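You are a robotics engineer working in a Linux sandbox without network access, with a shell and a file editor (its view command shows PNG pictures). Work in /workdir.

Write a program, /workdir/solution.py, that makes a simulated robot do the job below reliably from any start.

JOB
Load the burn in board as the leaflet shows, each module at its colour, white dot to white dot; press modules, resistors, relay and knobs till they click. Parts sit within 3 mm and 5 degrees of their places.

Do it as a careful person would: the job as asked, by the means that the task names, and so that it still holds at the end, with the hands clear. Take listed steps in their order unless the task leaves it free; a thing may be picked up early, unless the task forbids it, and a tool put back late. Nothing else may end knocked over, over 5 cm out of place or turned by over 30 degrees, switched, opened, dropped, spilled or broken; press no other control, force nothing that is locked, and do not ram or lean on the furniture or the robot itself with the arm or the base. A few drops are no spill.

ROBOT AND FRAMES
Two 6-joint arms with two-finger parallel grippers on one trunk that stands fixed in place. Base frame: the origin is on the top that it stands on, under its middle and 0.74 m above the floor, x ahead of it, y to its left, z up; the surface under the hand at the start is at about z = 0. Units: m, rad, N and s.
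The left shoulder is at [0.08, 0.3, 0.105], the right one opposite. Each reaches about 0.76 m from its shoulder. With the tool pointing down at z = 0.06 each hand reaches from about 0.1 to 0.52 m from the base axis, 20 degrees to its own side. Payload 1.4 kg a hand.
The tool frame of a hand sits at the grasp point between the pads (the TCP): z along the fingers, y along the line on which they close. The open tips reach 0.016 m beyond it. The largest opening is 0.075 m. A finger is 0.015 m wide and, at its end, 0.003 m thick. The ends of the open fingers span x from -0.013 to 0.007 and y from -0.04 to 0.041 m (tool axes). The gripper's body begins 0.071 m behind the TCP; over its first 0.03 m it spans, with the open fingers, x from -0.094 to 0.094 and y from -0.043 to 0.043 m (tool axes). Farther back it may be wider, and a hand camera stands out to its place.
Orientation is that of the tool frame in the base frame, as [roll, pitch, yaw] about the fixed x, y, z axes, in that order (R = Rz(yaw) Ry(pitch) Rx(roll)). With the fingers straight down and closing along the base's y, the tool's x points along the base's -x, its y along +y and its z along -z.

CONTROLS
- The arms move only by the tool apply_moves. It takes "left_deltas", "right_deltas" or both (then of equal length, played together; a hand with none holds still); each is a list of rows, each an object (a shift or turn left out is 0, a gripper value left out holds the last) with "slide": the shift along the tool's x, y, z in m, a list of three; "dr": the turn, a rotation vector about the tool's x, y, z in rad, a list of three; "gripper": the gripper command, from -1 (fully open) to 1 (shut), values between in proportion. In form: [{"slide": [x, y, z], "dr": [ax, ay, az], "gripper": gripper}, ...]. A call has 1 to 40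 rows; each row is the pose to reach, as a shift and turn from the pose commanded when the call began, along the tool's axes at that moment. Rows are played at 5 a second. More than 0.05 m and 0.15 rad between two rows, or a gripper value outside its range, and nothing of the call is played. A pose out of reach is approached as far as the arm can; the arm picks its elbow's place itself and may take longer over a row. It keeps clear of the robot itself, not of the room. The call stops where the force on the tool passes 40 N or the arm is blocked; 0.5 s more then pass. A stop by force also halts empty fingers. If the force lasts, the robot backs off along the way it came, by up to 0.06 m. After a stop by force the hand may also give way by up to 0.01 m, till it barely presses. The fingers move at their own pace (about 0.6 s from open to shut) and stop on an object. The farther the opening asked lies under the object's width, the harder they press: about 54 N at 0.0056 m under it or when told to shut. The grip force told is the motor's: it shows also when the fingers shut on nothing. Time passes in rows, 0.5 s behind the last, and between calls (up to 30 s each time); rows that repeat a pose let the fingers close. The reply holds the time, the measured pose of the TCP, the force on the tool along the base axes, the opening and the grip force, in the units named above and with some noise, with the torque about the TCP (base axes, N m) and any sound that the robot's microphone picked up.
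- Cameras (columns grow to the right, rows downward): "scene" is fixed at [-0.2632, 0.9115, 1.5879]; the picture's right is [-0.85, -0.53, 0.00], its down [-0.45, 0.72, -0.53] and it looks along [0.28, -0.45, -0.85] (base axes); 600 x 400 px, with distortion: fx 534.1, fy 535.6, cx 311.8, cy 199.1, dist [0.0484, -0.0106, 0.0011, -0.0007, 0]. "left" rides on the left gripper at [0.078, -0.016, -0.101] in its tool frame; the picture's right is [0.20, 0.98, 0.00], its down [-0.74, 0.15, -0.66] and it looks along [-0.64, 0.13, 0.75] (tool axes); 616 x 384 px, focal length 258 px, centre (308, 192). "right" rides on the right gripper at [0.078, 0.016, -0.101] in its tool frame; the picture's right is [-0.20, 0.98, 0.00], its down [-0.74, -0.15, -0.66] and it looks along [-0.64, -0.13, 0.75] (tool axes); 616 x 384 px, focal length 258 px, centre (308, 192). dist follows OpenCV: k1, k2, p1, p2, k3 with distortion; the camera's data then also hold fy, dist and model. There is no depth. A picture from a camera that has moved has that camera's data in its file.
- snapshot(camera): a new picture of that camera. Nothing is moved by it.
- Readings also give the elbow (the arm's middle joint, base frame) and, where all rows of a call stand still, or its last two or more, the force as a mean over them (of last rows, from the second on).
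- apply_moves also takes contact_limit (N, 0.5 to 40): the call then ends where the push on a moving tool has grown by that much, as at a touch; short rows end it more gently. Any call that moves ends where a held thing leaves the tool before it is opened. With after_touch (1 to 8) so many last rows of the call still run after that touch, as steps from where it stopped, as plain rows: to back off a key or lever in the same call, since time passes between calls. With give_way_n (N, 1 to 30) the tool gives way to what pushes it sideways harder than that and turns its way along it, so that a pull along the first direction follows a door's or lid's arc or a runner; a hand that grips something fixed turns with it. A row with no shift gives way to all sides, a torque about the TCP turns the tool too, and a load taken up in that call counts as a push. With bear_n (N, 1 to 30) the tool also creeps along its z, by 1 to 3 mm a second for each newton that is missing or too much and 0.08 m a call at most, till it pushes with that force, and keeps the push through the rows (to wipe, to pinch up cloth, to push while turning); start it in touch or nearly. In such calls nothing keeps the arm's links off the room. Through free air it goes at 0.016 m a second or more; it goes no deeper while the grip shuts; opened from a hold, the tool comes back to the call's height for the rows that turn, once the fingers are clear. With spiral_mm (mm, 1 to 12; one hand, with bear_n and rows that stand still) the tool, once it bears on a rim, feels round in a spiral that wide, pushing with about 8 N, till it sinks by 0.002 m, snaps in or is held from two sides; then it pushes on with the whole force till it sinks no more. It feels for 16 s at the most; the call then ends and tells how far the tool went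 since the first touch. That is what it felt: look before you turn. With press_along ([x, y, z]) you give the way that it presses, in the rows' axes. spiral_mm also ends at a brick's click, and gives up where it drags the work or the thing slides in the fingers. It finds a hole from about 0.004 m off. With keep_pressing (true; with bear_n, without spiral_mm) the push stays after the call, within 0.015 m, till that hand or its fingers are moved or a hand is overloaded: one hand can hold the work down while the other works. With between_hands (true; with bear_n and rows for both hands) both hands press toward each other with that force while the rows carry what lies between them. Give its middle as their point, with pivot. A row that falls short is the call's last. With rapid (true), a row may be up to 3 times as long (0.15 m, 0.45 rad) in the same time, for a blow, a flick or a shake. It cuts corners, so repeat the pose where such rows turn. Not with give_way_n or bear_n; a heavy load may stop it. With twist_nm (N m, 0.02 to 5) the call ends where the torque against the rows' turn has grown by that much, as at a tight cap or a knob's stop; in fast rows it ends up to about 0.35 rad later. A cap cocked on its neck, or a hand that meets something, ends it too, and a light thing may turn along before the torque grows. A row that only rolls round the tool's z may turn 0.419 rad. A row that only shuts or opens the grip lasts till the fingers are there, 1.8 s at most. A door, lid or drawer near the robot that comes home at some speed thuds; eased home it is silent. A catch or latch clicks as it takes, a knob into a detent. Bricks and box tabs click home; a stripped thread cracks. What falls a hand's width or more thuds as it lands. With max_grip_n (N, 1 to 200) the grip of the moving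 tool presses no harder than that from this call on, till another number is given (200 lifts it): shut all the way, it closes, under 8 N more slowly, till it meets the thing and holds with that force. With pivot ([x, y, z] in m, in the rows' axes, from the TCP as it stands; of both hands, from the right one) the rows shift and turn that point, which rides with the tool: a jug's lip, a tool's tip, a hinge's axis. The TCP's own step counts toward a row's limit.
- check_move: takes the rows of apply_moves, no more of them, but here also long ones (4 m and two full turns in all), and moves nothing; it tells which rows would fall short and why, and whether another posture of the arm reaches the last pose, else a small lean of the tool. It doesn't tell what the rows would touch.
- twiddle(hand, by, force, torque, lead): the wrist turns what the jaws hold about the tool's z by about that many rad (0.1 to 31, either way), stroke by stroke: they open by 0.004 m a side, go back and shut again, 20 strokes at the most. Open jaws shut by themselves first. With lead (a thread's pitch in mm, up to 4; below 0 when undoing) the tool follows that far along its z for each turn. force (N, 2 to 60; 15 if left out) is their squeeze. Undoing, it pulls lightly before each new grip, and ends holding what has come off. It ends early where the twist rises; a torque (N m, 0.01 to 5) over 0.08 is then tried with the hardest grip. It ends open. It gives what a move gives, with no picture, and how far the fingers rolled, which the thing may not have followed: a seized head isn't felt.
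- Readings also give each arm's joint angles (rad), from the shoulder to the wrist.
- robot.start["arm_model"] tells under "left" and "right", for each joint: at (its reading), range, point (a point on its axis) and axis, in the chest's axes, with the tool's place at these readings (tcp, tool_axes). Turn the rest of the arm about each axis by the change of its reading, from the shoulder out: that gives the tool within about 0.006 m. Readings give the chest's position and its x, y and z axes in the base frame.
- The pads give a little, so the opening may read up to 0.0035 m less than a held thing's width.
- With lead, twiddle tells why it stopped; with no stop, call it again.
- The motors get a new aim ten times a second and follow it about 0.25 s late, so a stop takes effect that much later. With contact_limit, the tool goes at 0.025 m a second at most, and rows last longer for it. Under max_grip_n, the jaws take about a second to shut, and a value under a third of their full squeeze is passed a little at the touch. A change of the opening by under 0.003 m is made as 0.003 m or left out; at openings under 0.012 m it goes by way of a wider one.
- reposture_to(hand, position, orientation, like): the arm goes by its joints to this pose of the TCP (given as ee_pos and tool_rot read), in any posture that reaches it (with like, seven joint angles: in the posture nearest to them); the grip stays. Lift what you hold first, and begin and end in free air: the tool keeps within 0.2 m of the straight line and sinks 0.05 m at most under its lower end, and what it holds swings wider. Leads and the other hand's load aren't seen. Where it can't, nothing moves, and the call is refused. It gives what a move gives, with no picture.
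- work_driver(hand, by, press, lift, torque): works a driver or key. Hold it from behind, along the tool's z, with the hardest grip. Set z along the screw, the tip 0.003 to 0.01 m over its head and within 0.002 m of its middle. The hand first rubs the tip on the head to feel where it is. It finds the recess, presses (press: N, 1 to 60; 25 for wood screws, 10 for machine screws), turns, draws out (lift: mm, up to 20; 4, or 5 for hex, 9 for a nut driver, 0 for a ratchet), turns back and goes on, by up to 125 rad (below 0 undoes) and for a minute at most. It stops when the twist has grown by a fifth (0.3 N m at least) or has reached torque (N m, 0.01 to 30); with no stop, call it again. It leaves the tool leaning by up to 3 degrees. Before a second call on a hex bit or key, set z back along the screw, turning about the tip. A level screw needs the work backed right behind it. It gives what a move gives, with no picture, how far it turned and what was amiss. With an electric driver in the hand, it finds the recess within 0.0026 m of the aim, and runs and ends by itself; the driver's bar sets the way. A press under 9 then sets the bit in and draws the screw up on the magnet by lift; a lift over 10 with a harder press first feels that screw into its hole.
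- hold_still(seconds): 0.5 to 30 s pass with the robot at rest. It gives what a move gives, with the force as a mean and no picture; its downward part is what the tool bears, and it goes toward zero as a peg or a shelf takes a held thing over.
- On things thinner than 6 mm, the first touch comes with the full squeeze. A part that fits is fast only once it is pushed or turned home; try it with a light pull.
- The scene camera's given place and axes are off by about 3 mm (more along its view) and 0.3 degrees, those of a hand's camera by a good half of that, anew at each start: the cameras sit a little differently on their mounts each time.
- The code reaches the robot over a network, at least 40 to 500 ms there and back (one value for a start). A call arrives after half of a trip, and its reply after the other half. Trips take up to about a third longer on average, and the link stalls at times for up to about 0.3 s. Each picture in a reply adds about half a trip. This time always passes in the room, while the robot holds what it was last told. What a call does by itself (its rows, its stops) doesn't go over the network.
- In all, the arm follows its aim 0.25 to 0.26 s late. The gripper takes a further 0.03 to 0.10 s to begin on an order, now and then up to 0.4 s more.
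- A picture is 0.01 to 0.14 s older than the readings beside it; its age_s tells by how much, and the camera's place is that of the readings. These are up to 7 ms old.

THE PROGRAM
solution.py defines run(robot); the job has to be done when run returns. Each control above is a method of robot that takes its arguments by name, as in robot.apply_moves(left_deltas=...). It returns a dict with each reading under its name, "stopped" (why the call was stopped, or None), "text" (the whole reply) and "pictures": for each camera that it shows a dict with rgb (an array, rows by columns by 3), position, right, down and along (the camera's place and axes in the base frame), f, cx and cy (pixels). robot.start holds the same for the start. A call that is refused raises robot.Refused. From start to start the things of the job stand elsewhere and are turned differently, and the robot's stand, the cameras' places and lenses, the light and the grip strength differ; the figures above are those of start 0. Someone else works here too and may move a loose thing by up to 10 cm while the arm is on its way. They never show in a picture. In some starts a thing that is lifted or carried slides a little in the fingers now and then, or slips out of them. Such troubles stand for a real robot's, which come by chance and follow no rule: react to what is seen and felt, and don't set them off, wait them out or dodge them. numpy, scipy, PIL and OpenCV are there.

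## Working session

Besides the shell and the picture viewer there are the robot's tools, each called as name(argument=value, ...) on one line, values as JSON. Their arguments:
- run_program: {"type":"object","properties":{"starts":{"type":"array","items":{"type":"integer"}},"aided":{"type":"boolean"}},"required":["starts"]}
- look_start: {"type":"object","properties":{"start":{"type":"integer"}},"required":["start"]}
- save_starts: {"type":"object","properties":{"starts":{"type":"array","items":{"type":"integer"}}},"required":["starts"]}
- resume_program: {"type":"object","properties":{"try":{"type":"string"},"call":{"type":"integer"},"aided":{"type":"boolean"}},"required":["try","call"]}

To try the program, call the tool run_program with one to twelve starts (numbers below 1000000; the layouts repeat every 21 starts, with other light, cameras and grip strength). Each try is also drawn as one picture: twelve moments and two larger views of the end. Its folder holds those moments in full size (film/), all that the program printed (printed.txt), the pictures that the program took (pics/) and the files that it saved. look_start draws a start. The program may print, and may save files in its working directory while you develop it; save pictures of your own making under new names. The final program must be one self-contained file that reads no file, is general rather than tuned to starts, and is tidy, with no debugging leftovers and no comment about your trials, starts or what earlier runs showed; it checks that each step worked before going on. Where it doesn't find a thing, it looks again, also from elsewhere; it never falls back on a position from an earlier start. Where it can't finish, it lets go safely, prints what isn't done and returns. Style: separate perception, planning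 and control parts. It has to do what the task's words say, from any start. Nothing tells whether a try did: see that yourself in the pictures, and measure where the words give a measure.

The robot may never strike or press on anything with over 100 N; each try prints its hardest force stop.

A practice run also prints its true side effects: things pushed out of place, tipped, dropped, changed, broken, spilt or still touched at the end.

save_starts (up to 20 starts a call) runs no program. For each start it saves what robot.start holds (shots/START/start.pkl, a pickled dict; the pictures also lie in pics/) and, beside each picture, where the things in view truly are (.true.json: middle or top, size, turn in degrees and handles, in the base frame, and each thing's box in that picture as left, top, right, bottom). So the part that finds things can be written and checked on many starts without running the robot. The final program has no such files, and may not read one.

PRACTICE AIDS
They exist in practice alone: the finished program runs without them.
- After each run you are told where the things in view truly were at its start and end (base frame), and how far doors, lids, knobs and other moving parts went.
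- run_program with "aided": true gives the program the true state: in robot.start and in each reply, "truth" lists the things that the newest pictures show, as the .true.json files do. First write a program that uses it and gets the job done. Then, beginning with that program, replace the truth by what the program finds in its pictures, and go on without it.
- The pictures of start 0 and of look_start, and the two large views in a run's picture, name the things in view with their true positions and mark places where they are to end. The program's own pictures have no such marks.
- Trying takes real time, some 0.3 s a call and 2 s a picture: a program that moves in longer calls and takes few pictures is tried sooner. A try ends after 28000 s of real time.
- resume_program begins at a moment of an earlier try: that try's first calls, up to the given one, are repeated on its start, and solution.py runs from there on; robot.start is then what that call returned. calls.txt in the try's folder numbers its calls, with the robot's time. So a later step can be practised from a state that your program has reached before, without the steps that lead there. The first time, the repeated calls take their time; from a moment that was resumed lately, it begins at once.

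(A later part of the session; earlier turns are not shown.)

```bash
cd /workdir && cat src/p5b_parts.py src/devwrap.py
```

```text
@dataclass(eq=False)
class Part:
    """A part as it was last seen; votes tell which of the ways that look alike its print speaks for."""
    kind: Kind
    pose: np.ndarray
    merit: float
    votes: np.ndarray = 0.0
    seated: bool = False

    def likely_ways(self):
        votes = self.votes + np.zeros(len(self.kind.same_look))
        return self.kind.same_look[votes > votes.max() - 1]

    def goals(self, place):
        """The poses in which it would be rightly at a place, as far as its print has been read."""
        return place @ self.kind.same_use @ inverse(self.kind.same_look[np.argmax(self.votes)])


@dataclass(eq=False)
class Seat:
    """Where a part belongs, in the board's frame."""
    name: str
    kind: Kind
    pose: np.ndarray
    part: Part = None


def board_seats(views):
    """The seats in the leaflet's order; the modules' colours are read from the patches before their sockets."""
    sockets = list(itertools.product(ROWS, COLUMNS))
    redness = np.zeros(len(sockets))
    for view, fit in views:
        for k, (y, x) in enumerate(sockets):
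            points = np.c_[rectangle(x + PATCH_OFFSET, y + MARK_OFFSET, 9 * MM, 3 * MM), np.zeros(4)]
            local = apply(fit.pose, points)
            shown = view.open_to(local) & ~hidden(points, inverse(fit.pose)[:3, 3], BOARD.planes)
            redness[k] += shown @ sample(view.evidence("red") - view.evidence("blue"), view.pixels(local))
    kinds = [RED_MODULE if value > np.median(redness) else BLUE_MODULE for value in redness]
    places = [(RESISTOR, x, RESISTOR_ROW, SOCKET_FLOOR) for x in COLUMNS]
    places += [(RELAY, RELAY_COLUMN, RESISTOR_ROW, SOCKET_FLOOR)]
    places += [(kind, x, y, SOCKET_FLOOR) for kind, (y, x) in zip(kinds, sockets)]
    places += [(SINK, 0, y, POST_SHOULDER) for y in ROWS]
    places += [(KNOB, x, y, POST_SHOULDER + 5 * MM) for y in ROWS for x in (-POST_COLUMN, POST_COLUMN)]
    return [Seat(f"{kind.name} {1 + [other[0] for other in places[:k]].count(kind)}", kind, shift(x, y, z + kind.half[2]))
            for k, (kind, x, y, z) in enumerate(places)]


class Scene:
    """What is known of the bench and the things on it."""

    def __init__(self, arms):
        self.arms = arms
        self.bench, self.slack = shift(0.34), 0.1
        self.board = self.leaflet = self.mat = None
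        self.parts, self.board_views, self.phantoms = [], [], []
        self.surveyed = False

    def loaded_board(self):
        """The board's shape with the parts that sit on it; the heat sinks have play, so their edges don't count."""
        shape = copy.deepcopy(BOARD)
        for part in self.parts:
            if part.seated:
                shape.include(part.kind.shape, inverse(self.board) @ part.pose, part.kind is not SINK)
        return shape

    def move_board(self, T):
        for part in self.parts:
            if part.seated:
                part.pose = T @ inverse(self.board) @ part.pose
        self.board = T

    def fixtures(self):
        things = [(STAND, np.eye(4)), (surroundings_shape(self.slack), self.bench)]
        things += [(BOARD, self.board), (LEAFLET, self.leaflet), (MAT, self.mat)]
        return [(shape, T) for shape, T in things if T is not None]

    def things(self, without=None):
        return self.fixtures() + [(part.kind.shape, part.pose) for part in self.parts if part is not without]

    def blockers(self, view, T, radius, things):
        """The solids, in the camera's frame, that may hide a thing of this radius at T."""
        eye, back = view.camera[:3, 3], inverse(view.camera)
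        ray = eye + np.linspace(0, 1, 40)[:, None] * (T[:3, 3] - eye)
        planes = np.concatenate([moved_planes(shape.planes, at) for shape, at in things])
        outside = (planes[..., :3] @ ray.T + planes[..., 3:]).max(1).min(1)
        return moved_planes(planes[outside < radius], back)

    def support(self, point):
        """The height of what a loose part would lie on here."""
        for shape, T in ((BOARD, self.board), (MAT, self.mat)):
            if T is not None and (np.abs(apply(inverse(T), point)[:2]) < np.abs(np.vstack(shape.hulls)).max(0)[:2]).all():
                return BOARD_TOP + 5 * MM if shape is BOARD else MAT_TOP
        return 0.0


class TopView:
    """Several pictures laid together on the bench, each counting where it shows the most detail."""

    CELL = 3 * MM

    def __init__(self, scene, views):
        self.views, self.grid = views, bench_grid(self.CELL)
        self.solids = {view: solids_round(scene, view) for view in views}
        coarse = self.grid[1::3, 1::3] + 0.01 * UP
        self.details = [cv2.resize(self.detail(view, coarse.reshape(-1, 3)).reshape(coarse.shape[:2]),
                                   self.grid.shape[1::-1]) for view in views]

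    def detail(self, view, points):
        """Pixels per mm with which a view shows level faces at these points; 0 where it does not."""
        sight = view.camera[:3, 3] - points
        distance = np.linalg.norm(sight, axis=1)
        shown = view.sees(points)
        shown[shown] = ~hidden(points[shown], view.camera[:3, 3], self.solids[view], -6 * MM)
        return (shown * view.focal[0] * MM / distance * np.sqrt(np.maximum(sight[:, 2] / distance, 0))).astype(np.float32)

    def evidence(self, colour, height):
        weights = [detail ** 4 for detail in self.details]
        total = sum(weight * from_above(view, colour, self.grid, height) for view, weight in zip(self.views, weights))
        return (total / (sum(weights) + 0.2 ** 4)).astype(np.float32)

    def matches(self, shape, yaws, height=0.0):
        """For each cell, the best agreement of a level shape that stands there, from -1 to 1, and its yaw."""
        patches = {colour: rows[rows[:, 5] > 0.5] for colour, rows in shape.patches.items()}
        size = int(max(np.linalg.norm(rows[:, :2], axis=1).max() for rows in patches.values()) / self.CELL) + 2
        layers = [(self.evidence(colour, height + z), rows[rows[:, 2].round(2) == z])
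                  for colour, rows in patches.items() for z in np.unique(rows[:, 2].round(2))]
        scores = []
        for yaw in yaws:
            score = 0
            for seen, rows in layers:
                kernel = np.zeros((2 * size + 1, 2 * size + 1), np.float32)
                cells = np.round(apply(turn(2, yaw), rows[:, :3])[:, :2] / self.CELL).astype(int) + size
                np.add.at(kernel, tuple(cells.T), rows[:, 6])
                score = score + cv2.filter2D(seen, -1, kernel, borderType=cv2.BORDER_CONSTANT)
            scores.append(score)
        total = sum(np.abs(rows[:, 6]).sum() for _, rows in layers)
        return np.max(scores, axis=0) / total, yaws[np.argmax(scores, axis=0)]

    def best_match(self, shape, yaws, least):
        score, yaw = self.matches(shape, yaws)
        cell = np.unravel_index(score.argmax(), score.shape)
        return planar(*self.grid[cell][:2], yaw[cell]) if score[cell] > least else None

    def peaks(self, score, least, apart):
        """The cells where a score is greatest within some distance, the best first."""
        size = 2 * int(apart / self.CELL) + 1
        cells = np.argwhere((score >= cv2.dilate(score, np.ones((size, size)))) & (score > least))
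        return sorted(map(tuple, cells), key=lambda cell: -score[cell])

    def best_views(self, points, count):
        merit = np.array([self.detail(view, points).mean() * (self.detail(view, points) > 0).mean() ** 2 for view in self.views])
        return [self.views[k] for k in np.argsort(-merit)[:count] if merit[k] > 0.2]


def solids_round(scene, view):
    """The robot's own solids and the leaflet, in the base frame, as they stood for a view."""
    shapes = [(STAND, np.eye(4)), (arm_shape(view.hand, view.angles, False), np.eye(4))]
    shapes += [(arm_shape(hand, angles), np.eye(4)) for hand, angles in view.others.items()]
    shapes += [(LEAFLET, scene.leaflet)] if scene.leaflet is not None else []
    return np.concatenate([moved_planes(shape.planes, T) for shape, T in shapes])


def level_doubt(T, across, up, tilt, yaw):
    """Independent errors of a pose along the base's axes, as moves in its own frame."""
    return np.kron(np.eye(2), T[:3, :3].T) @ np.diag([across, across, up, tilt, tilt, yaw])


def fit_part(view, kind, guess, root, blockers=None):
    """Fits a part near a guess in the camera's frame; root holds the guess's errors as columns."""
    prior, fits = np.linalg.inv(root @ root.T + 1e-10 * np.eye(6)), []
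    starts = [(search_pose(view, kind.shape, guess, root), (3, 2, 1.5, 1.5)), (guess, (5, 4, 3, 2, 1.5, 1.5))]
    if kind is SINK:
        starts += [(T @ shift(y=y), reaches) for T, reaches in starts for y in mm(-9, -4.5, 4.5, 9)]
    for start, reaches in starts:
        fit = fit_edges(view, kind.shape, start, prior, blockers, reaches, anchor=guess)
        score, shown = colour_score(view, kind.shape, fit.pose[None])
        fit.match = float(score[0] / max(shown[0], 30))
        fits.append(fit)
    return max(fits, key=merit)


def resting(kind, faces, point, support, yaws):
    """Poses of a part that lies at a point with one of these faces up."""
    tops = np.abs(faces[:, 2, :3]) @ kind.half
    return (pose(None, np.c_[np.tile(point[:2], (len(tops), 1)), support + tops])[:, None] @ turn(2, yaws) @ faces[:, None]).reshape(-1, 4, 4)


def fit_lying(view, kind, point, support, blockers):
    """Fits a part that lies somehow within a centimetre or so of a point."""
    offsets = pose(None, mm(*itertools.product((-8, -4, 0, 4, 8), (-8, -4, 0, 4, 8), (0,))))
    lying = (offsets[:, None] @ resting(kind, kind.lies, point, support, np.arange(0, 360, 15) * DEG)).reshape(-1, 4, 4)
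    score = colour_score(view, kind.shape, inverse(view.camera) @ lying, 1.5)[0]
    fits = []
    while len(fits) < 3 and np.isfinite(score.max()):
        T = lying[score.argmax()]
        fits.append(fit_part(view, kind, inverse(view.camera) @ T, level_doubt(T, 3 * MM, 3 * MM, 0.1, 0.15), blockers))
        score[gap(T @ kind.same_look[:, None], lying)[1].min(0) < 0.45] = -np.inf
    return max(fits, key=merit)


def merit(fit):
    return fit.quality + fit.match


def is_sure(fit):
    return fit.quality > 0.5 and merit(fit) > 0.6 and fit.count >= 12


def distance_to(part, point):
    return np.linalg.norm(np.maximum(np.abs(apply(inverse(part.pose), point)) - part.kind.half, 0))


def touches(part, point, margin):
    """Whether a point lies over or under a part, or nearly."""
    column = np.c_[np.tile(point[:2], (12, 1)), np.linspace(0, 0.07, 12)]
    return (np.abs(apply(inverse(part.pose), column)) < part.kind.half + margin).all(1).any()


def candidates(scene, top, kind):
    """Places on the bench where the colours hint at a part of this kind, each with a yaw, the likeliest first."""
    if kind is SINK:
        score, yaws = top.matches(kind.shape, np.arange(0, 180, 2) * DEG, kind.half[2])
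        cells = top.peaks(score, -0.1, 0.02)
    else:
        seen, size = top.evidence(kind.colour, kind.half.min() * 1.5), np.median(kind.half) / top.CELL
        if kind in MODULES:
            seen = cv2.morphologyEx(seen, cv2.MORPH_CLOSE, cv2.getStructuringElement(cv2.MORPH_ELLIPSE, (9, 9)))
        score = cv2.GaussianBlur(seen, (0, 0), 0.75 * size) - cv2.GaussianBlur(seen, (0, 0), 2.2 * size)
        cells, yaws = top.peaks(score, 0.2, 0.012), 0 * score
    for cell in cells:
        x, y, _ = top.grid[cell] - scene.bench[:3, 3]
        if x < BENCH_BACK and abs(y) < BENCH_SIDE - 0.02 and scene.support(top.grid[cell]) <= MAT_TOP:
            if not any(touches(part, top.grid[cell], 3 * MM) for part in scene.parts):
                yield top.grid[cell], yaws[cell]


def find_parts(scene, top, kind):
    """Loose parts of a kind that are not known yet, the surest first."""
    found = []
    for point, yaw in itertools.islice(candidates(scene, top, kind), kind.count + 6):
        fits = []
        for view in top.best_views(point + mm((0, 0, 20), (15, 0, 5), (-15, 0, 5), (0, 15, 5), (0, -15, 5)), 2):
            blockers = scene.blockers(view, pose(None, point), kind.half.max() * 1.5, scene.things())
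            if kind is SINK:
                T = planar(*point[:2], yaw, kind.half[2])
                fit = fit_part(view, kind, inverse(view.camera) @ T, level_doubt(T, 4 * MM, 1.5 * MM, 0.01, 0.03), blockers)
            else:
                fit = fit_lying(view, kind, point, scene.support(point), blockers)
            doubts = sum(other is kind and np.linalg.norm((place - point)[:2]) < 0.02 for other, place in scene.phantoms)
            if is_sure(fit):
                fits.append(Part(kind, view.camera @ fit.pose, merit(fit) - 0.3 * doubts))
        found += sorted(fits, key=lambda part: -part.merit)[:1]
    kept = []
    for part in sorted(found, key=lambda part: -part.merit):
        if not any(touches(other, part.pose[:3, 3], 3 * MM) for other in scene.parts + kept):
            kept.append(part)
    return kept


def legibility(view, face, lettering, cell=0.25 * MM):
    """How much better a print, at a pose in the camera's frame, reads this way round than upside down."""
    sheet = np.zeros((80, 400), np.uint8)
    cv2.putText(sheet, lettering.text, (10, 60), cv2.FONT_HERSHEY_SIMPLEX, 2, 255, 7)
    left, top, width, height = cv2.boundingRect(sheet)
    size = np.round(2 * lettering.half / cell).astype(int)
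    ink = cv2.resize(sheet[top:top + height, left:left + width], tuple(size), interpolation=cv2.INTER_AREA)
    along, across = np.meshgrid(*((np.arange(count) - (count - 1) / 2) * cell for count in size + (36, 24)))
    uv = view.pixels(apply(face, np.stack([along, -across, 0 * along], -1)))
    seen = sample(view.rgb, uv)[..., :2].sum(-1)
    seen = cv2.morphologyEx(seen, cv2.MORPH_CLOSE, np.ones((25, 1))) - seen
    blur = 1 / np.linalg.norm([uv[0, 1] - uv[0, 0], uv[1, 0] - uv[0, 0]], axis=1)
    ink = cv2.GaussianBlur(np.pad(ink, 8).astype(np.float32), (0, 0), sigmaX=blur[0], sigmaY=blur[1])
    seen, ink = (image - cv2.GaussianBlur(image, (0, 0), 5) for image in (seen, ink))
    upright, inverted = (cv2.matchTemplate(seen, ink[8:-8, 8:-8][::way, ::way].copy(), cv2.TM_CCOEFF_NORMED).max()
                         for way in (1, -1))
    return (upright - inverted) * ramp(max(upright, inverted), 0.55, 0.75)


def print_votes(view, kind, T, blockers=()):
    """For each way round that a part at T, in the camera's frame, could be: how far the picture speaks for it."""
    votes, lettering = np.zeros(len(kind.same_look)), kind.lettering
    if lettering is None:
        return votes
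    along, across = np.meshgrid(np.linspace(-1, 1, 21), (-2.3, -1.9, -0.5, 0, 0.5, 1.9, 2.3))
    points = np.c_[along.ravel() * lettering.half[0], across.ravel() * lettering.half[1], 0 * along.ravel()]
    for k, face in enumerate(T @ kind.same_look @ lettering.frame):
        local = apply(face, points)
        facing = -face[:3, 2] @ unit(face[:3, 3])
        shown = (view.open_to(local) & ~hidden(local, np.zeros(3), blockers)).reshape(along.shape).all(0)
        if facing > 0.25 and shown.mean() > 0.4:
            rows = sample(view.rgb, view.pixels(local)).sum(1).reshape(along.shape)[:, shown].mean(1)
            darkness = 1 - rows[2:5].mean() / min(rows[:2].mean(), rows[5:].mean())
            detail = view.focal[0] * MM / np.linalg.norm(face[:3, 3]) * facing
            vote = np.clip(darkness / 0.04 - 1, -1, 2)
            if vote > 0 and shown.mean() > 0.7:
                vote += 5 * legibility(view, face, lettering)
            votes[k] = vote * ramp(detail, 0.25, 0.9) * shown.mean()
    return votes


def refit_loose(scene, view, part, doubt=3 * MM):
    """Fits a loose part near where it is thought to be; gives the fit, with its pose in the camera's frame."""
    blockers = scene.blockers(view, part.pose, part.kind.half.max() * 1.5, scene.things(part))
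    corners = apply(part.pose, np.array(list(itertools.product((-1, 1), repeat=3))) * (part.kind.half + 4 * MM))
    uneven = np.ptp([scene.support(corner) for corner in corners]) > 0 or gap(part.pose, levelled(part.pose))[1] > 0.05
    long = part.kind.half.max() / (20 * MM)
    root = level_doubt(part.pose, doubt, 3 * MM if uneven else 1.5 * MM, (0.12 if uneven else 0.012) / long ** 0.5, doubt / (40 * MM) / long)
    fit = fit_part(view, part.kind, inverse(view.camera) @ part.pose, root, blockers)
    if is_sure(fit):
        part.votes = part.votes + print_votes(view, part.kind, fit.pose, blockers)
    return fit


def laid_down(scene, kind, T):
    """The pose of a part that lies flat on what is under it, if T is nearly that; else T."""
    flat = levelled(T)
    flat[2, 3] = scene.support(T[:3, 3]) + np.abs(flat[2, :3]) @ kind.half
    return flat if gap(flat, T)[0] < 4 * MM and gap(flat, T)[1] * kind.half.max() < 1.5 * MM else T


def fit_held(view, kind, held):
    """Fits a part between the fingers; held is its likely pose in the tool's frame."""
    fits = []
    for slide in (1, 3):
        pivot = apply(inverse(held), (0, 0, 10 * MM))
        swing = 0.03 if kind is SINK else 0.06
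        doubt = np.diag([1.5 * MM * slide, 0.7 * MM, 1.5 * MM * slide, 0.01, swing * slide, 0.01])
        root = adjoint(pose(held[:3, :3].T, pivot)) @ doubt
        fits.append(fit_part(view, kind, inverse(view.mount) @ held, root))
        if merit(fits[-1]) > 1.3:
            break
    return max(fits, key=merit)


def fit_loaded_board(scene, view, blockers=None):
    """Fits the board, with what sits on it, near where it is thought to be."""
    shape, guess = scene.loaded_board(), inverse(view.camera) @ scene.board
    fit = search_board(view, shape, guess, 1, blockers)
    return fit if board_is_sure(fit) else search_board(view, shape, guess, 4, blockers)


def fit_seated(scene, view, part, board):
    """Fits a part at its seat; board is the board's pose in the camera's frame."""
    placed = board @ inverse(scene.board)
    things = [(BOARD, scene.board)] + [(other.kind.shape, other.pose) for other in scene.parts if other.seated and other is not part]
    blockers = np.concatenate([moved_planes(shape.planes, placed @ T) for shape, T in things])
    return fit_part(view, part.kind, placed @ part.pose, level_doubt(part.pose, 0.5 * MM, 3 * MM, 0.4 * MM / part.kind.half.max(), 0.01), blockers)


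# ---- development logging (not part of the final program) ----
import pickle as _pickle, time as _time, traceback as _tb, builtins as _bi
_LOG = []; _OUT = []; _SAID = []
def _note(kind, **k): _LOG.append(dict(kind=kind, **k))
def _diag(*a): _OUT.append('%d ' % _R.n + ' '.join(str(x) for x in a))
def print(*a, **k): _diag('SAID', *a); _SAID.append(' '.join(str(x) for x in a)[:70])
class _Robot:
    def __init__(s, r): s._r = r; s.start = r.start; s.Refused = r.Refused; s.n = 0; s.t = 0; s.pics = 0
    def __getattr__(s, name):
        f = getattr(s._r, name)
        def call(**k):
            s.n += 1
            try: r = f(**k)
            except s.Refused as e:
                _diag('   REFUSED', name, e); _note('refused', name=name, args=k, text=str(e)); raise
            c = {a: b for a, b in r.items() if a not in ('pictures',)}
            c['pictures'] = {a: dict(p, rgb=cv2.imencode('.png', p['rgb'])[1]) for a, p in (r.get('pictures') or {}).items()}
            s.pics += len(c['pictures']); s.t = r.get('time_s', s.t)
            odd = {a: b for a, b in r.items() if not a.startswith(('left_', 'right_', 'chest', 'time', 'text', 'truth', 'pictures', 'taken', 'left joints allow', 'right joints allow', 'stops so far', 'stopped in')) and b}
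            if odd and odd != {'heard': 'snap'}: _diag('   call', name, str(odd)[:260])
            _note('call', name=name, args=k, reply=c, n=s.n)
            return r
        return call
_run = run
_snapshot = Arm.snapshot
def _snap(arm):
    v = _snapshot(arm); v.n = arm.robot.n
    _note('view', n=v.n, hand=v.hand, angles=v.angles, sense=v.sense, opening=v.opening, mount=v.mount, gain=arm.gain, by=_tb.extract_stack()[-3].name, terms=arm.calibration.terms.copy())
    return v
Arm.snapshot = _snap
_send = Arm.send
def _sendlog(arm, commands, *a, **k):
    before = dict(angles=arm.angles.copy(), command=arm.command.copy(), sense=arm.sense.copy())
    try: _send(arm, commands, *a, **k)
    finally: _note('send', n=arm.robot.n, hand=arm.hand, before=before, commands=np.array(commands), angles=arm.angles.copy(), force=arm.force, by=_tb.extract_stack()[-2].name, tool=arm.tool, opening=arm.opening)
Arm.send = _sendlog
_FITS = []
def _watch(name):
    f = globals()[name]
    def g(*a, **k):
        r = f(*a, **k)
        v = [x for x in a if isinstance(x, View)][0]
        kind = [x.name if isinstance(x, Kind) else x.kind.name for x in a if isinstance(x, (Kind, Part))]
        _note('fit', f=name, n=v.n, what=kind and kind[0], pose=r.pose, quality=r.quality, match=r.match, count=r.count, camera=v.camera)
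        _FITS.append('%s%.2f%+.1f' % (name.split('_')[1][0], r.quality, r.match) if name != 'fit_loaded_board' else 'B%.2f/%d' % (r.quality, r.count))
        return r
    globals()[name] = g
for _n in ('refit_loose', 'fit_held', 'fit_loaded_board', 'fit_seated'): _watch(_n)
def _state(job):
    s = job.scene
    return dict(board=s.board, leaflet=s.leaflet, mat=s.mat, bench=s.bench, parts=[(p.kind.name, p.pose, p.merit, p.seated) for p in s.parts], allvotes=[p.votes for p in s.parts],
                terms={h: a.calibration.terms.copy() for h, a in job.arms.items()}, angles={h: a.angles for h, a in job.arms.items()}, shunned={h: list(a.calibration.shunned) for h, a in job.arms.items()})
_plan = Job.plan
def _planlog(job, part, seat, *a):
    t = _plan(job, part, seat, *a)
    _note('plan', n=_R.n, seat=seat and seat.name, seatpose=seat and seat.pose, transfer=t and dict(vars(t)), votes=part.votes, part=job.scene.parts.index(part), **_state(job))
    if t is None: _diag('  no plan', part.kind.name, part.pose[:3, 3].round(3))
    return t
Job.plan = _planlog
def _tilt(T): return '%.0f' % (np.arccos(np.clip(-T[2, 2], -1, 1)) / DEG)
_STAT = dict(moves=0, tries=0, taps=0, searches=0)
def _wrap(cls, name, text):
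    f = getattr(cls, name)
    def g(job, *a, **k):
        n = _R.n; r = None
        try:
            r = f(job, *a, **k); return r
        finally:
            s = text(job, r, n, *a)
            if s: _diag(s, *_FITS[-8:]); _FITS.clear()
    setattr(cls, name, g)
def _count(k): _STAT[k] += 1; return ''
_wrap(Job, 'pick', lambda j, r, n, arm, part, seen, t: _count('moves') + ' pick %s %s at %.3f %.3f %.3f tilt %s>%s w%.0f cost %.1f final %d' % (part.kind.name, arm.hand, *seen[:3, 3], _tilt(t.source @ t.grip), _tilt(t.target @ t.grip), t.width / MM, t.cost, t.final))
_wrap(Job, 'set_down', lambda j, r, n, arm, part, t: '  down at %.3f %.3f' % tuple(t.target[:2, 3]))
_wrap(Job, 'line_up', lambda j, r, n, arm, part, held, in_board, foot: _count('tries') + '  lined up' + ('' if r is None else ' held moved %.1fmm %.1fdeg, board off %.1fmm' % (gap(held, r[0])[0] / MM, gap(held, r[0])[1] / DEG, gap(j.scene.board @ in_board, r[1] @ in_board)[0] / MM)))
_wrap(Arm, 'press', lambda a, r, n, *x: '  pressed %d steps' % (_R.n - n - 1))
_wrap(Job, 'confirm', lambda j, r, n, arm, part, seat, clicked: '%s: clicked %d home %d' % (seat.name, clicked, part.seated))
_wrap(Job, 'tap', lambda j, r, n, *a: _count('taps') + '  tap %s' % r)
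_wrap(Rover, 'search', lambda j, r, n, kind, *a: _count('searches') + '  search %s -> %d' % (kind.name, j.count(kind)))
_wrap(Rover, 'survey', lambda j, r, n: _note('survey', n=_R.n, **_state(j)) or 'survey %d parts, least merit %.2f' % (len(j.scene.parts), min([p.merit for p in j.scene.parts] + [9])))
def run(robot):
    global _R
    np.set_printoptions(precision=3, suppress=True, linewidth=200)
    _R = _Robot(robot); t = _time.process_time()
    try: _run(_R)
    except Exception: _bi.print(_tb.format_exc()[-600:]); raise
    finally:
        _bi.print('calls', _R.n, 'pics', _R.pics, 'sim %.0f' % _R.t, 'cpu %.0f' % (_time.process_time() - t), _STAT, 'said', len(_SAID), _SAID[:3], _SAID[3:][-1:])
        open('diag.txt', 'w').write('\n'.join(_OUT) + '\n')
        _pickle.dump(dict(start=robot.start, log=_LOG), open('log.pkl', 'wb'))
```

```bash
cd /workdir && cat src/p3_kinematics.py src/p6_paths.py
```

```text
# ======================================================================================
# Kinematics
# ======================================================================================

JOINT_LOW = np.array([-2.5, -1.53, 0.035, -1.535, -1.535, -2.059])
JOINT_HIGH = np.array([2.5, 2.059, 3.054, 1.535, 1.535, 2.059])
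SHOULDER, UPPER_ARM, FOREARM, WRIST = 0.02, 0.264, (0.245, 0.06), 0.074
LINKS = [((0, 0, 0), 2, 0.0), ((SHOULDER, 0, 0), 1, 0.0), ((0, 0, UPPER_ARM), 1, -np.pi / 2),
         ((FOREARM[0], 0, FOREARM[1]), 1, -np.pi / 2), ((0, 0, -WRIST), 0, 0.0), ((0, 0, 0), 2, 0.0)]
DOWN = np.diag([-1.0, 1, -1, 1])
WRIST_TO_TOOL = shift(-0.044, 0, -0.1663) @ DOWN
ARM_BASE = {hand: np.array([0.06, 0.3 * SIDE[hand], 0.105]) for hand in HANDS}
CAMERA_MOUNT = {"left": from_vector([0.078, -0.016, -0.1012, -0.599, -0.4875, 1.304]),
                "right": from_vector([0.0777, 0.016, -0.102, -0.514, -0.632, 1.690])}


def chain(hand, angles):
    """The tool's pose, a point on each joint's axis and the axes, for one set of angles or a stack."""
    T, points, axes = pose(None, ARM_BASE[hand]), [], []
    for k, (offset, axis, zero) in enumerate(LINKS):
        T = T @ pose(None, offset) @ turn(axis, angles[..., k] + zero)
        points.append(T[..., :3, 3])
        axes.append(T[..., :3, axis])
    return T @ WRIST_TO_TOOL, np.stack(points, -2), np.stack(axes, -2)


def joint_angles(hand, T):
    """The angles that give a tool pose with the elbow up; NaN where it is too far."""
    wrist = T @ inverse(WRIST_TO_TOOL)
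    centre = wrist[..., :3, 3] - ARM_BASE[hand]
    pan = heading(centre)
    M = turn(2, -pan) @ wrist
    pitch = np.arctan2(M[..., 0, 2], M[..., 2, 2])
    out = np.hypot(centre[..., 0], centre[..., 1]) - SHOULDER + WRIST * np.sin(pitch)
    high = centre[..., 2] + WRIST * np.cos(pitch)
    forearm = np.hypot(*FOREARM)
    cosine = (out ** 2 + high ** 2 - UPPER_ARM ** 2 - forearm ** 2) / (2 * UPPER_ARM * forearm)
    bend = np.arccos(np.where(np.abs(cosine) < 0.99, cosine, np.nan))
    lift = np.arctan2(out, high) - np.arctan2(forearm * np.sin(bend), UPPER_ARM + forearm * cosine)
    elbow = bend + np.arctan2(FOREARM[1], FOREARM[0])
    return np.stack([pan, lift, elbow, pitch - lift - elbow + np.pi, np.arcsin(np.clip(-M[..., 1, 2], -1, 1)),
                     np.arctan2(M[..., 1, 0], M[..., 1, 1])], axis=-1)


def joint_room(angles):
    """How far the angles are from the nearest limit; an outstretched elbow counts as one."""
    room = np.minimum(angles - JOINT_LOW, JOINT_HIGH - angles).min(-1)
    return np.nan_to_num(np.minimum(room, (angles[..., 2] - 0.5) / 4), nan=-1)


def body_room(hand, angles):
    """How much farther the hand is from its own arm's base and upper arm than the robot wants it to be."""
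    tool, joints, _ = chain(hand, angles)
    points = apply(tool, np.array([CAMERA_MOUNT[hand][:3, 3], (-0.03, 0, -0.05), (-0.044, 0, -0.13)]))
    rooms = []
    for a, b, wanted in ((joints[..., :1, :] * (1, 1, 0), joints[..., :1, :], mm(96, 120, 105)),
                         (joints[..., 1:2, :], joints[..., 2:3, :], mm(75, 112, 92))):
        share = np.clip(((points - a) * (b - a)).sum(-1) / np.square(b - a).sum(-1), 0, 1)
        rooms.append((np.linalg.norm(points - a - share[..., None] * (b - a), axis=-1) - wanted).min(-1))
    return np.nan_to_num(np.minimum(*rooms), nan=-1)


def point_jacobian(hand, angles, point):
    """How a point that rides with the tool moves for each joint, one row a joint."""
    _, points, axes = chain(hand, angles)
    return np.cross(axes, point[..., None, :] - points)


def weight_torques(hand, angles):
    """Roughly the torque that the arm's own weight puts on each joint."""
    tool, points, axes = chain(hand, angles)
    upper, fore, wrist = ((points[..., k, :] + points[..., k + 1, :]) / 2 for k in (1, 2, 3))
    gripper = (tool @ (-0.04, 0, -0.09, 1))[..., :3]
    masses = [(1.2, upper, 1), (1.0, fore, 2), (0.45, wrist, 3), (0.4, points[..., 4, :], 4), (0.7, gripper, 5)]
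    return sum(-9.81 * mass * np.cross(axes, centre[..., None, :] - points)[..., 2] * (np.arange(6) <= last)
               for mass, centre, last in masses)


def arm_shape(hand, angles, with_hand=True):
    """Rough solids round an arm's links."""
    tool, points, axes = chain(hand, angles)
    shape = Shape()
    for a, b in zip(points[1:3], points[2:4]):
        along = unit(b - a)
        frame = 0.042 * np.array([along, axes[1], np.cross(along, axes[1])])
        shape.solid([(b if u > 0 else a) + (u, v, w) @ frame for u, v, w in itertools.product((-1, 1), repeat=3)])
    if with_hand:
        shape.solid(apply(tool, mm(*itertools.product((-100, 105), (-65, 65), (-270, 18)))))
    return shape


class Calibration:
    """How an arm truly stands for given readings.

    The rows of terms are: each joint's zero error, its give per N m, its backlash, and small moves of
    the arm's base and of its flange. sense tells which way each joint last turned, from -1 to 1.
    """

    USUAL = np.array([[0] * 6, [0, 1, 2, 10, 10, 0], [-2.5, -1, -1, -1, -2, -1], [0] * 6, [0] * 6]) * 1e-3
    SPREAD = np.array([[30, 30, 30, 50, 50, 50], [1, 1, 2, 6, 6, 1], [1.5] * 6, [1, 1, 1, 2, 2, 2],
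                       [0.5, 0.5, 0.5, 3, 3, 3]]) * 1e-3

    def __init__(self, hand):
        self.hand = hand
        self.terms = self.USUAL.copy()
        self.shunned = []

    def dislike(self, angles):
        """For each posture, how many of those in which something went wrong lie near it."""
        return sum((np.abs(angles - shunned).max(-1) < 0.25 for shunned in self.shunned), np.zeros(angles.shape[:-1]))

    def slack(self, weight, sense):
        return self.terms[0] + self.terms[1] * weight + self.terms[2] * sense

    def ends(self):
        base = pose(None, ARM_BASE[self.hand])
        return base @ from_vector(self.terms[3]) @ inverse(base), from_vector(self.terms[4])

    def tool(self, angles, sense=0.0, weight=None):
        weight = weight_torques(self.hand, angles) if weight is None else weight
        base, flange = self.ends()
        return base @ chain(self.hand, angles + self.slack(weight, sense))[0] @ flange

    def angles(self, T, sense=0.0):
        """The readings at which the tool truly has this pose."""
        base, flange = self.ends()
        true = joint_angles(self.hand, inverse(base) @ T @ inverse(flange))
        return true - self.slack(weight_torques(self.hand, true), sense)


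@dataclass
class Sighting:
    """The board's pose in a tool's frame, with the arm's readings at that moment."""
    hand: str
    angles: np.ndarray
    sense: np.ndarray
    board: np.ndarray
    whitening: np.ndarray


def calibrate(calibrations, sightings, board, rounds=3):
    """Fits both arms' terms and the level board's pose to all sightings; returns the board's pose."""
    state = np.concatenate([[*board[:3, 3], heading(board[:3, 0])]] + [calibrations[h].terms.ravel() for h in HANDS])
    usual = np.concatenate([state[:2], [BOARD_TOP, state[3]]] + [Calibration.USUAL.ravel()] * 2)
    scale = np.concatenate([[1, 1, 0.1 * MM, 10]] + [Calibration.SPREAD.ravel()] * 2)
    groups = []
    for hand in HANDS:
        own = [s for s in sightings if s.hand == hand]
        if own:
            angles, sense, seen, whitening = (np.array([getattr(s, name) for s in own])
                                              for name in ("angles", "sense", "board", "whitening"))
            groups.append((hand, angles, sense, weight_torques(hand, angles), seen, whitening))

    def misses(x):
        for hand, terms in zip(HANDS, x[4:].reshape(2, 5, 6)):
            calibrations[hand].terms = terms
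        back = inverse(planar(x[0], x[1], x[3], x[2]))
        return np.concatenate([(whitening @ to_vector(back @ calibrations[hand].tool(a, s, w) @ seen)[..., None])[..., 0]
                               for hand, a, s, w, seen, whitening in groups])

    for k in range(rounds):
        miss = misses(state)
        trust = np.repeat(1 / (1 + np.square(miss).mean(1) / (4.0 * 8 ** (rounds - 1 - k))), 6)
        J = np.array([(misses(state + step) - miss).ravel() for step in np.eye(len(state)) * 1e-6]).T / 1e-6
        state = state - np.linalg.solve(J.T @ (J * trust[:, None]) + np.diag(scale ** -2),
                                        J.T @ (trust * miss.ravel()) + (state - usual) / scale ** 2)
    misses(state)
    return planar(state[0], state[1], state[3], state[2])


# ======================================================================================
# Planning: clearance, routes and places to look from
# ======================================================================================

class Terrain:
    """How high things stand, on a grid of 1 mm, and the same with everything widened by a margin."""

    CORNER = np.array([-0.15, -0.8])
    CELLS = np.array([1000, 1600])

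    def __init__(self, ground=None):
        self.heights = np.zeros(self.CELLS, np.float32) if ground is None else ground.heights.copy()
        self.widened = {}

    def add(self, shape, T):
        for corners, planes in zip(shape.hulls, moved_planes(shape.planes, T)):
            corners = apply(T, corners)
            cells = np.round((corners[:, :2] - self.CORNER) / MM).astype(np.int32)
            low, high = np.clip(cells.min(0), 0, self.CELLS - 1), np.clip(cells.max(0) + 1, 1, self.CELLS)
            inside = np.zeros(high - low, np.uint8)
            cv2.fillConvexPoly(inside, cv2.convexHull(np.ascontiguousarray((cells - low)[:, ::-1], np.int32)), 1)
            x, y = (np.arange(a, b) * MM + origin for a, b, origin in zip(low, high, self.CORNER))
            top = np.full(inside.shape, corners[:, 2].max())
            for a, b, c, d in planes[(planes[:, 2] > 0.1) & (planes[:, 2] < 0.9999)]:
                top = np.minimum(top, -(a * x[:, None] + b * y + d) / c)
            window = self.heights[low[0]:high[0], low[1]:high[1]]
            np.maximum(window, top * inside, out=window, casting="unsafe")
        self.widened = {}
        return self

    def height(self, points, margin_mm=0):
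        """The greatest height within an even number of millimetres of each point."""
        if margin_mm not in self.widened:
            start = max((m for m in self.widened if m < margin_mm), default=0)
            heights = self.widened.get(start, self.heights)
            for element in (cv2.MORPH_RECT, cv2.MORPH_CROSS):
                heights = cv2.dilate(heights, cv2.getStructuringElement(element, (3, 3)), iterations=(margin_mm - start) // 2)
            self.widened[margin_mm] = heights
        cells = np.clip(np.nan_to_num((points[..., :2] - self.CORNER) / MM + 0.5), 0, self.CELLS - 1).astype(np.int32)
        return self.widened[margin_mm][cells[..., 0], cells[..., 1]]

    def clears(self, points, beside_mm, above_mm):
        """Whether all points of each set keep these distances from everything."""
        return (points[..., 2] > self.height(points, beside_mm) + above_mm * MM).all(-1)


def surface_points(corners, spacing):
    """Points all over a convex solid, about this far apart."""
    points = [corners]
    for a, b, c in corners[ConvexHull(corners).simplices]:
        n = int(max(np.linalg.norm(b - a), np.linalg.norm(c - a), np.linalg.norm(c - b)) / spacing * 1.5) + 1
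        u, v = (np.array(np.triu_indices(n + 1)) / n)[..., None]
        points.append(a + u * (b - a) + (1 - v) * (c - a))
    points = np.vstack(points)
    return points[np.unique(np.round(points / spacing), axis=0, return_index=True)[1]]


@lru_cache(maxsize=None)
def hand_points(hand, opening_mm):
    """Points on the fingers' ends, and points on the rest of the hand with its camera."""
    tip_a, root_a, base_a, tip_b, root_b, base_b, body = hand_shape(opening_mm).hulls
    camera = apply(CAMERA_MOUNT[hand], mm(*itertools.product((-21, 21), (-21, 21), (-23, 2))))
    ends = np.vstack([surface_points(tip, 4 * MM) for tip in (tip_a, tip_b)])
    rest = [surface_points(solid, 13 * MM) for solid in (root_a, base_a, root_b, base_b, body, camera)]
    return ends, np.vstack(rest)


@lru_cache(maxsize=None)
def part_points(kind):
    return np.vstack([surface_points(corners, 6 * MM) for corners in kind.shape.hulls])


# Room to keep, in mm: beside and above the fingers' ends, then beside and above the rest of the hand.
GRAZING, TIGHT, ROOMY, FREE = (0, 0.3, 2, 0), (2, 1, 6, 3), (6, 4, 12, 8), (16, 15, 20, 18)
# The room that a route keeps from some distance after its start and before its end; the second will do at a pinch.
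ROUTE_ROOMS = (((0.006, TIGHT), (0.018, ROOMY), (0.04, FREE)), ((0.02, TIGHT), (0.06, ROOMY)))
LOWEST_FLIGHT = 38 * MM


@dataclass
class Outfit:
    """What an arm moves about: its hand at an opening and the points, in the tool's frame, of what it holds."""
    calibration: Calibration
    opening: float = WIDEST
    load: np.ndarray = field(default_factory=lambda: np.zeros((0, 3)))

    def clears(self, terrain, angles, room, tools=None):
        """For a stack of joint angles: whether they are allowed and leave this room."""
        hand = self.calibration.hand
        good = (joint_room(angles) > 0.01) & (body_room(hand, angles) > 0)
        tools = self.calibration.tool(angles) if tools is None else tools
        ends, rest = hand_points(hand, round(self.opening / MM))
        joints = chain(hand, angles)[1]
        wrist = np.stack([joints[:, 3], joints[:, 4], (joints[:, 2] + joints[:, 3] * 2) / 3,
                          (joints[:, 2] * 2 + joints[:, 3]) / 3, (tools @ (-0.044, 0, -0.12, 1))[:, :3]], axis=1)
        good[good] = terrain.clears(wrist[good], 44, 40)
        good[good] = terrain.clears(apply(tools[good], np.vstack([ends, self.load])), *room[:2])
        good[good] = terrain.clears(apply(tools[good], rest), *room[2:])
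        return good


def effort(angles):
    """A measure of how long a change of the joint angles takes."""
    return np.linalg.norm(angles * (1.3, 1.3, 1.0, 0.7, 0.7, 0.6), axis=-1)


def joint_line(a, b, step=0.02):
    return np.linspace(a, b, int(effort(b - a) / step) + 2)


def tool_line(calibration, start, end, step=2 * MM):
    """Joint angles along the straight way between two tool poses."""
    distance, angle = gap(start, end)
    return calibration.angles(between(start, end, np.linspace(0, 1, int(max(distance, angle * 0.15) / step) + 2)))


def raised(calibration, angles):
    """Poses above the given one, some drawn in as well, each tipped no more than the wrist needs."""
    tool = calibration.tool(angles)
    frame = pose(turn(2, angles[0])[:3, :3], tool[:3, 3])
    options = [angles]
    for lift, back in [(0.02, 0), (0.04, 0), (0.07, 0), (0.11, 0), (0.16, 0), (0.05, 0.06), (0.1, 0.12), (0.15, 0.2)]:
        tips = np.array([0, 8, -8, 16, -16, 24, 32, 45]) * DEG
        solved = calibration.angles(frame @ shift(-back, 0, lift) @ turn(1, -tips) @ inverse(frame) @ tool)
        options += list(solved[joint_room(solved) > 0.03][:1])
    return options


def plan_route(terrain, outfit, start, goal):
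    """A short clear way between two sets of joint angles, closely spaced, or None."""
    calibration, corners = outfit.calibration, mm((0, -40, 15), (0, 40, 15), (-94, 0, -60), (94, 0, -90))
    ends = [apply(calibration.tool(a), corners) for a in (start, goal)]
    lowest = np.vstack([mm((0, 0, 15)), outfit.load])

    def is_clear(a, b, rooms):
        line = joint_line(a, b)
        tools = calibration.tool(line)
        away = np.minimum(*(np.linalg.norm(apply(tools, corners) - end, axis=2).max(1) for end in ends))
        zone = np.searchsorted([distance for distance, _ in rooms], away) - 1
        return ((apply(tools[away > 0.06], lowest)[..., 2] > LOWEST_FLIGHT).all()
                and all(outfit.clears(terrain, line[zone == k], room, tools[zone == k]).all() for k, (_, room) in enumerate(rooms)))

    def price(route):
        return effort(np.diff(route, axis=0)).sum() + calibration.dislike(np.linspace(route[1:-2], route[2:-1], 12)).mean() * 10

    if not np.isfinite(goal).all():
        return None
    for rooms in ROUTE_ROOMS:
        firsts = [a for a in raised(calibration, start) if is_clear(start, a, rooms)]
        lasts = [b for b in raised(calibration, goal) if is_clear(b, goal, rooms)]
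        routes = [np.array([start, a, b, goal]) for a in firsts for b in lasts]
        routes += [np.array([start, a, np.r_[(a[0] + b[0]) / 2, via, 0, (a[5] + b[5]) / 2], b, goal])
                   for a in firsts[::2] for b in lasts[::2] for via in ((0.1, 1.2, 1.2), (-0.4, 1.8, 1.2))]
        for route in sorted(routes, key=price):
            if all(is_clear(a, b, rooms) for a, b in zip(route[1:-2], route[2:-1])):
                return np.vstack([joint_line(a, b) for a, b in zip(route, route[1:])])
    return None


class Lookouts:
    """Postures of one arm from which its camera looks down on the bench."""

    def __init__(self, hand, view):
        rng = np.random.default_rng(1)
        angles = rng.uniform((-1.5, -0.7, 0.6, 0.3, -0.8, -1.95), (1.5, 1.2, 2.3, 1.45, 0.8, 1.95), (60000, 6))
        tools = chain(hand, angles)[0]
        cameras = tools @ CAMERA_MOUNT[hand]
        x, y, z = tools[:, :3, 3].T
        good = (z > 0.06) & (z < 0.33) & (x > 0.1) & (y * SIDE[hand] > -0.08) & (y * SIDE[hand] < 0.56)
        good &= (tools[:, 2, 2] < -0.6) & (cameras[:, 2, 2] < -0.45)
        self.angles = angles[good][:2500]
        self.view = view
        self.zone = cv2.erode(view.free, np.ones((21, 21)))

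    def detail(self, calibration, points, normal=UP):
        """Pixels per mm with which each posture sees each point of a face; 0 where it does not."""
        cameras = calibration.tool(self.angles) @ CAMERA_MOUNT[calibration.hand]
        local = apply(inverse(cameras), points).astype(np.float32)
        distance = np.linalg.norm(local, axis=2)
        facing = -np.einsum("vpi,vi->vp", local, normal @ cameras[:, :3, :3]) / distance
        shown = sample(self.zone, self.view.pixels(local)) * (local[..., 2] > 0.05) * (facing > 0.45)
        return shown * self.view.focal[0] * MM / distance * np.sqrt(np.maximum(facing, 0))
```

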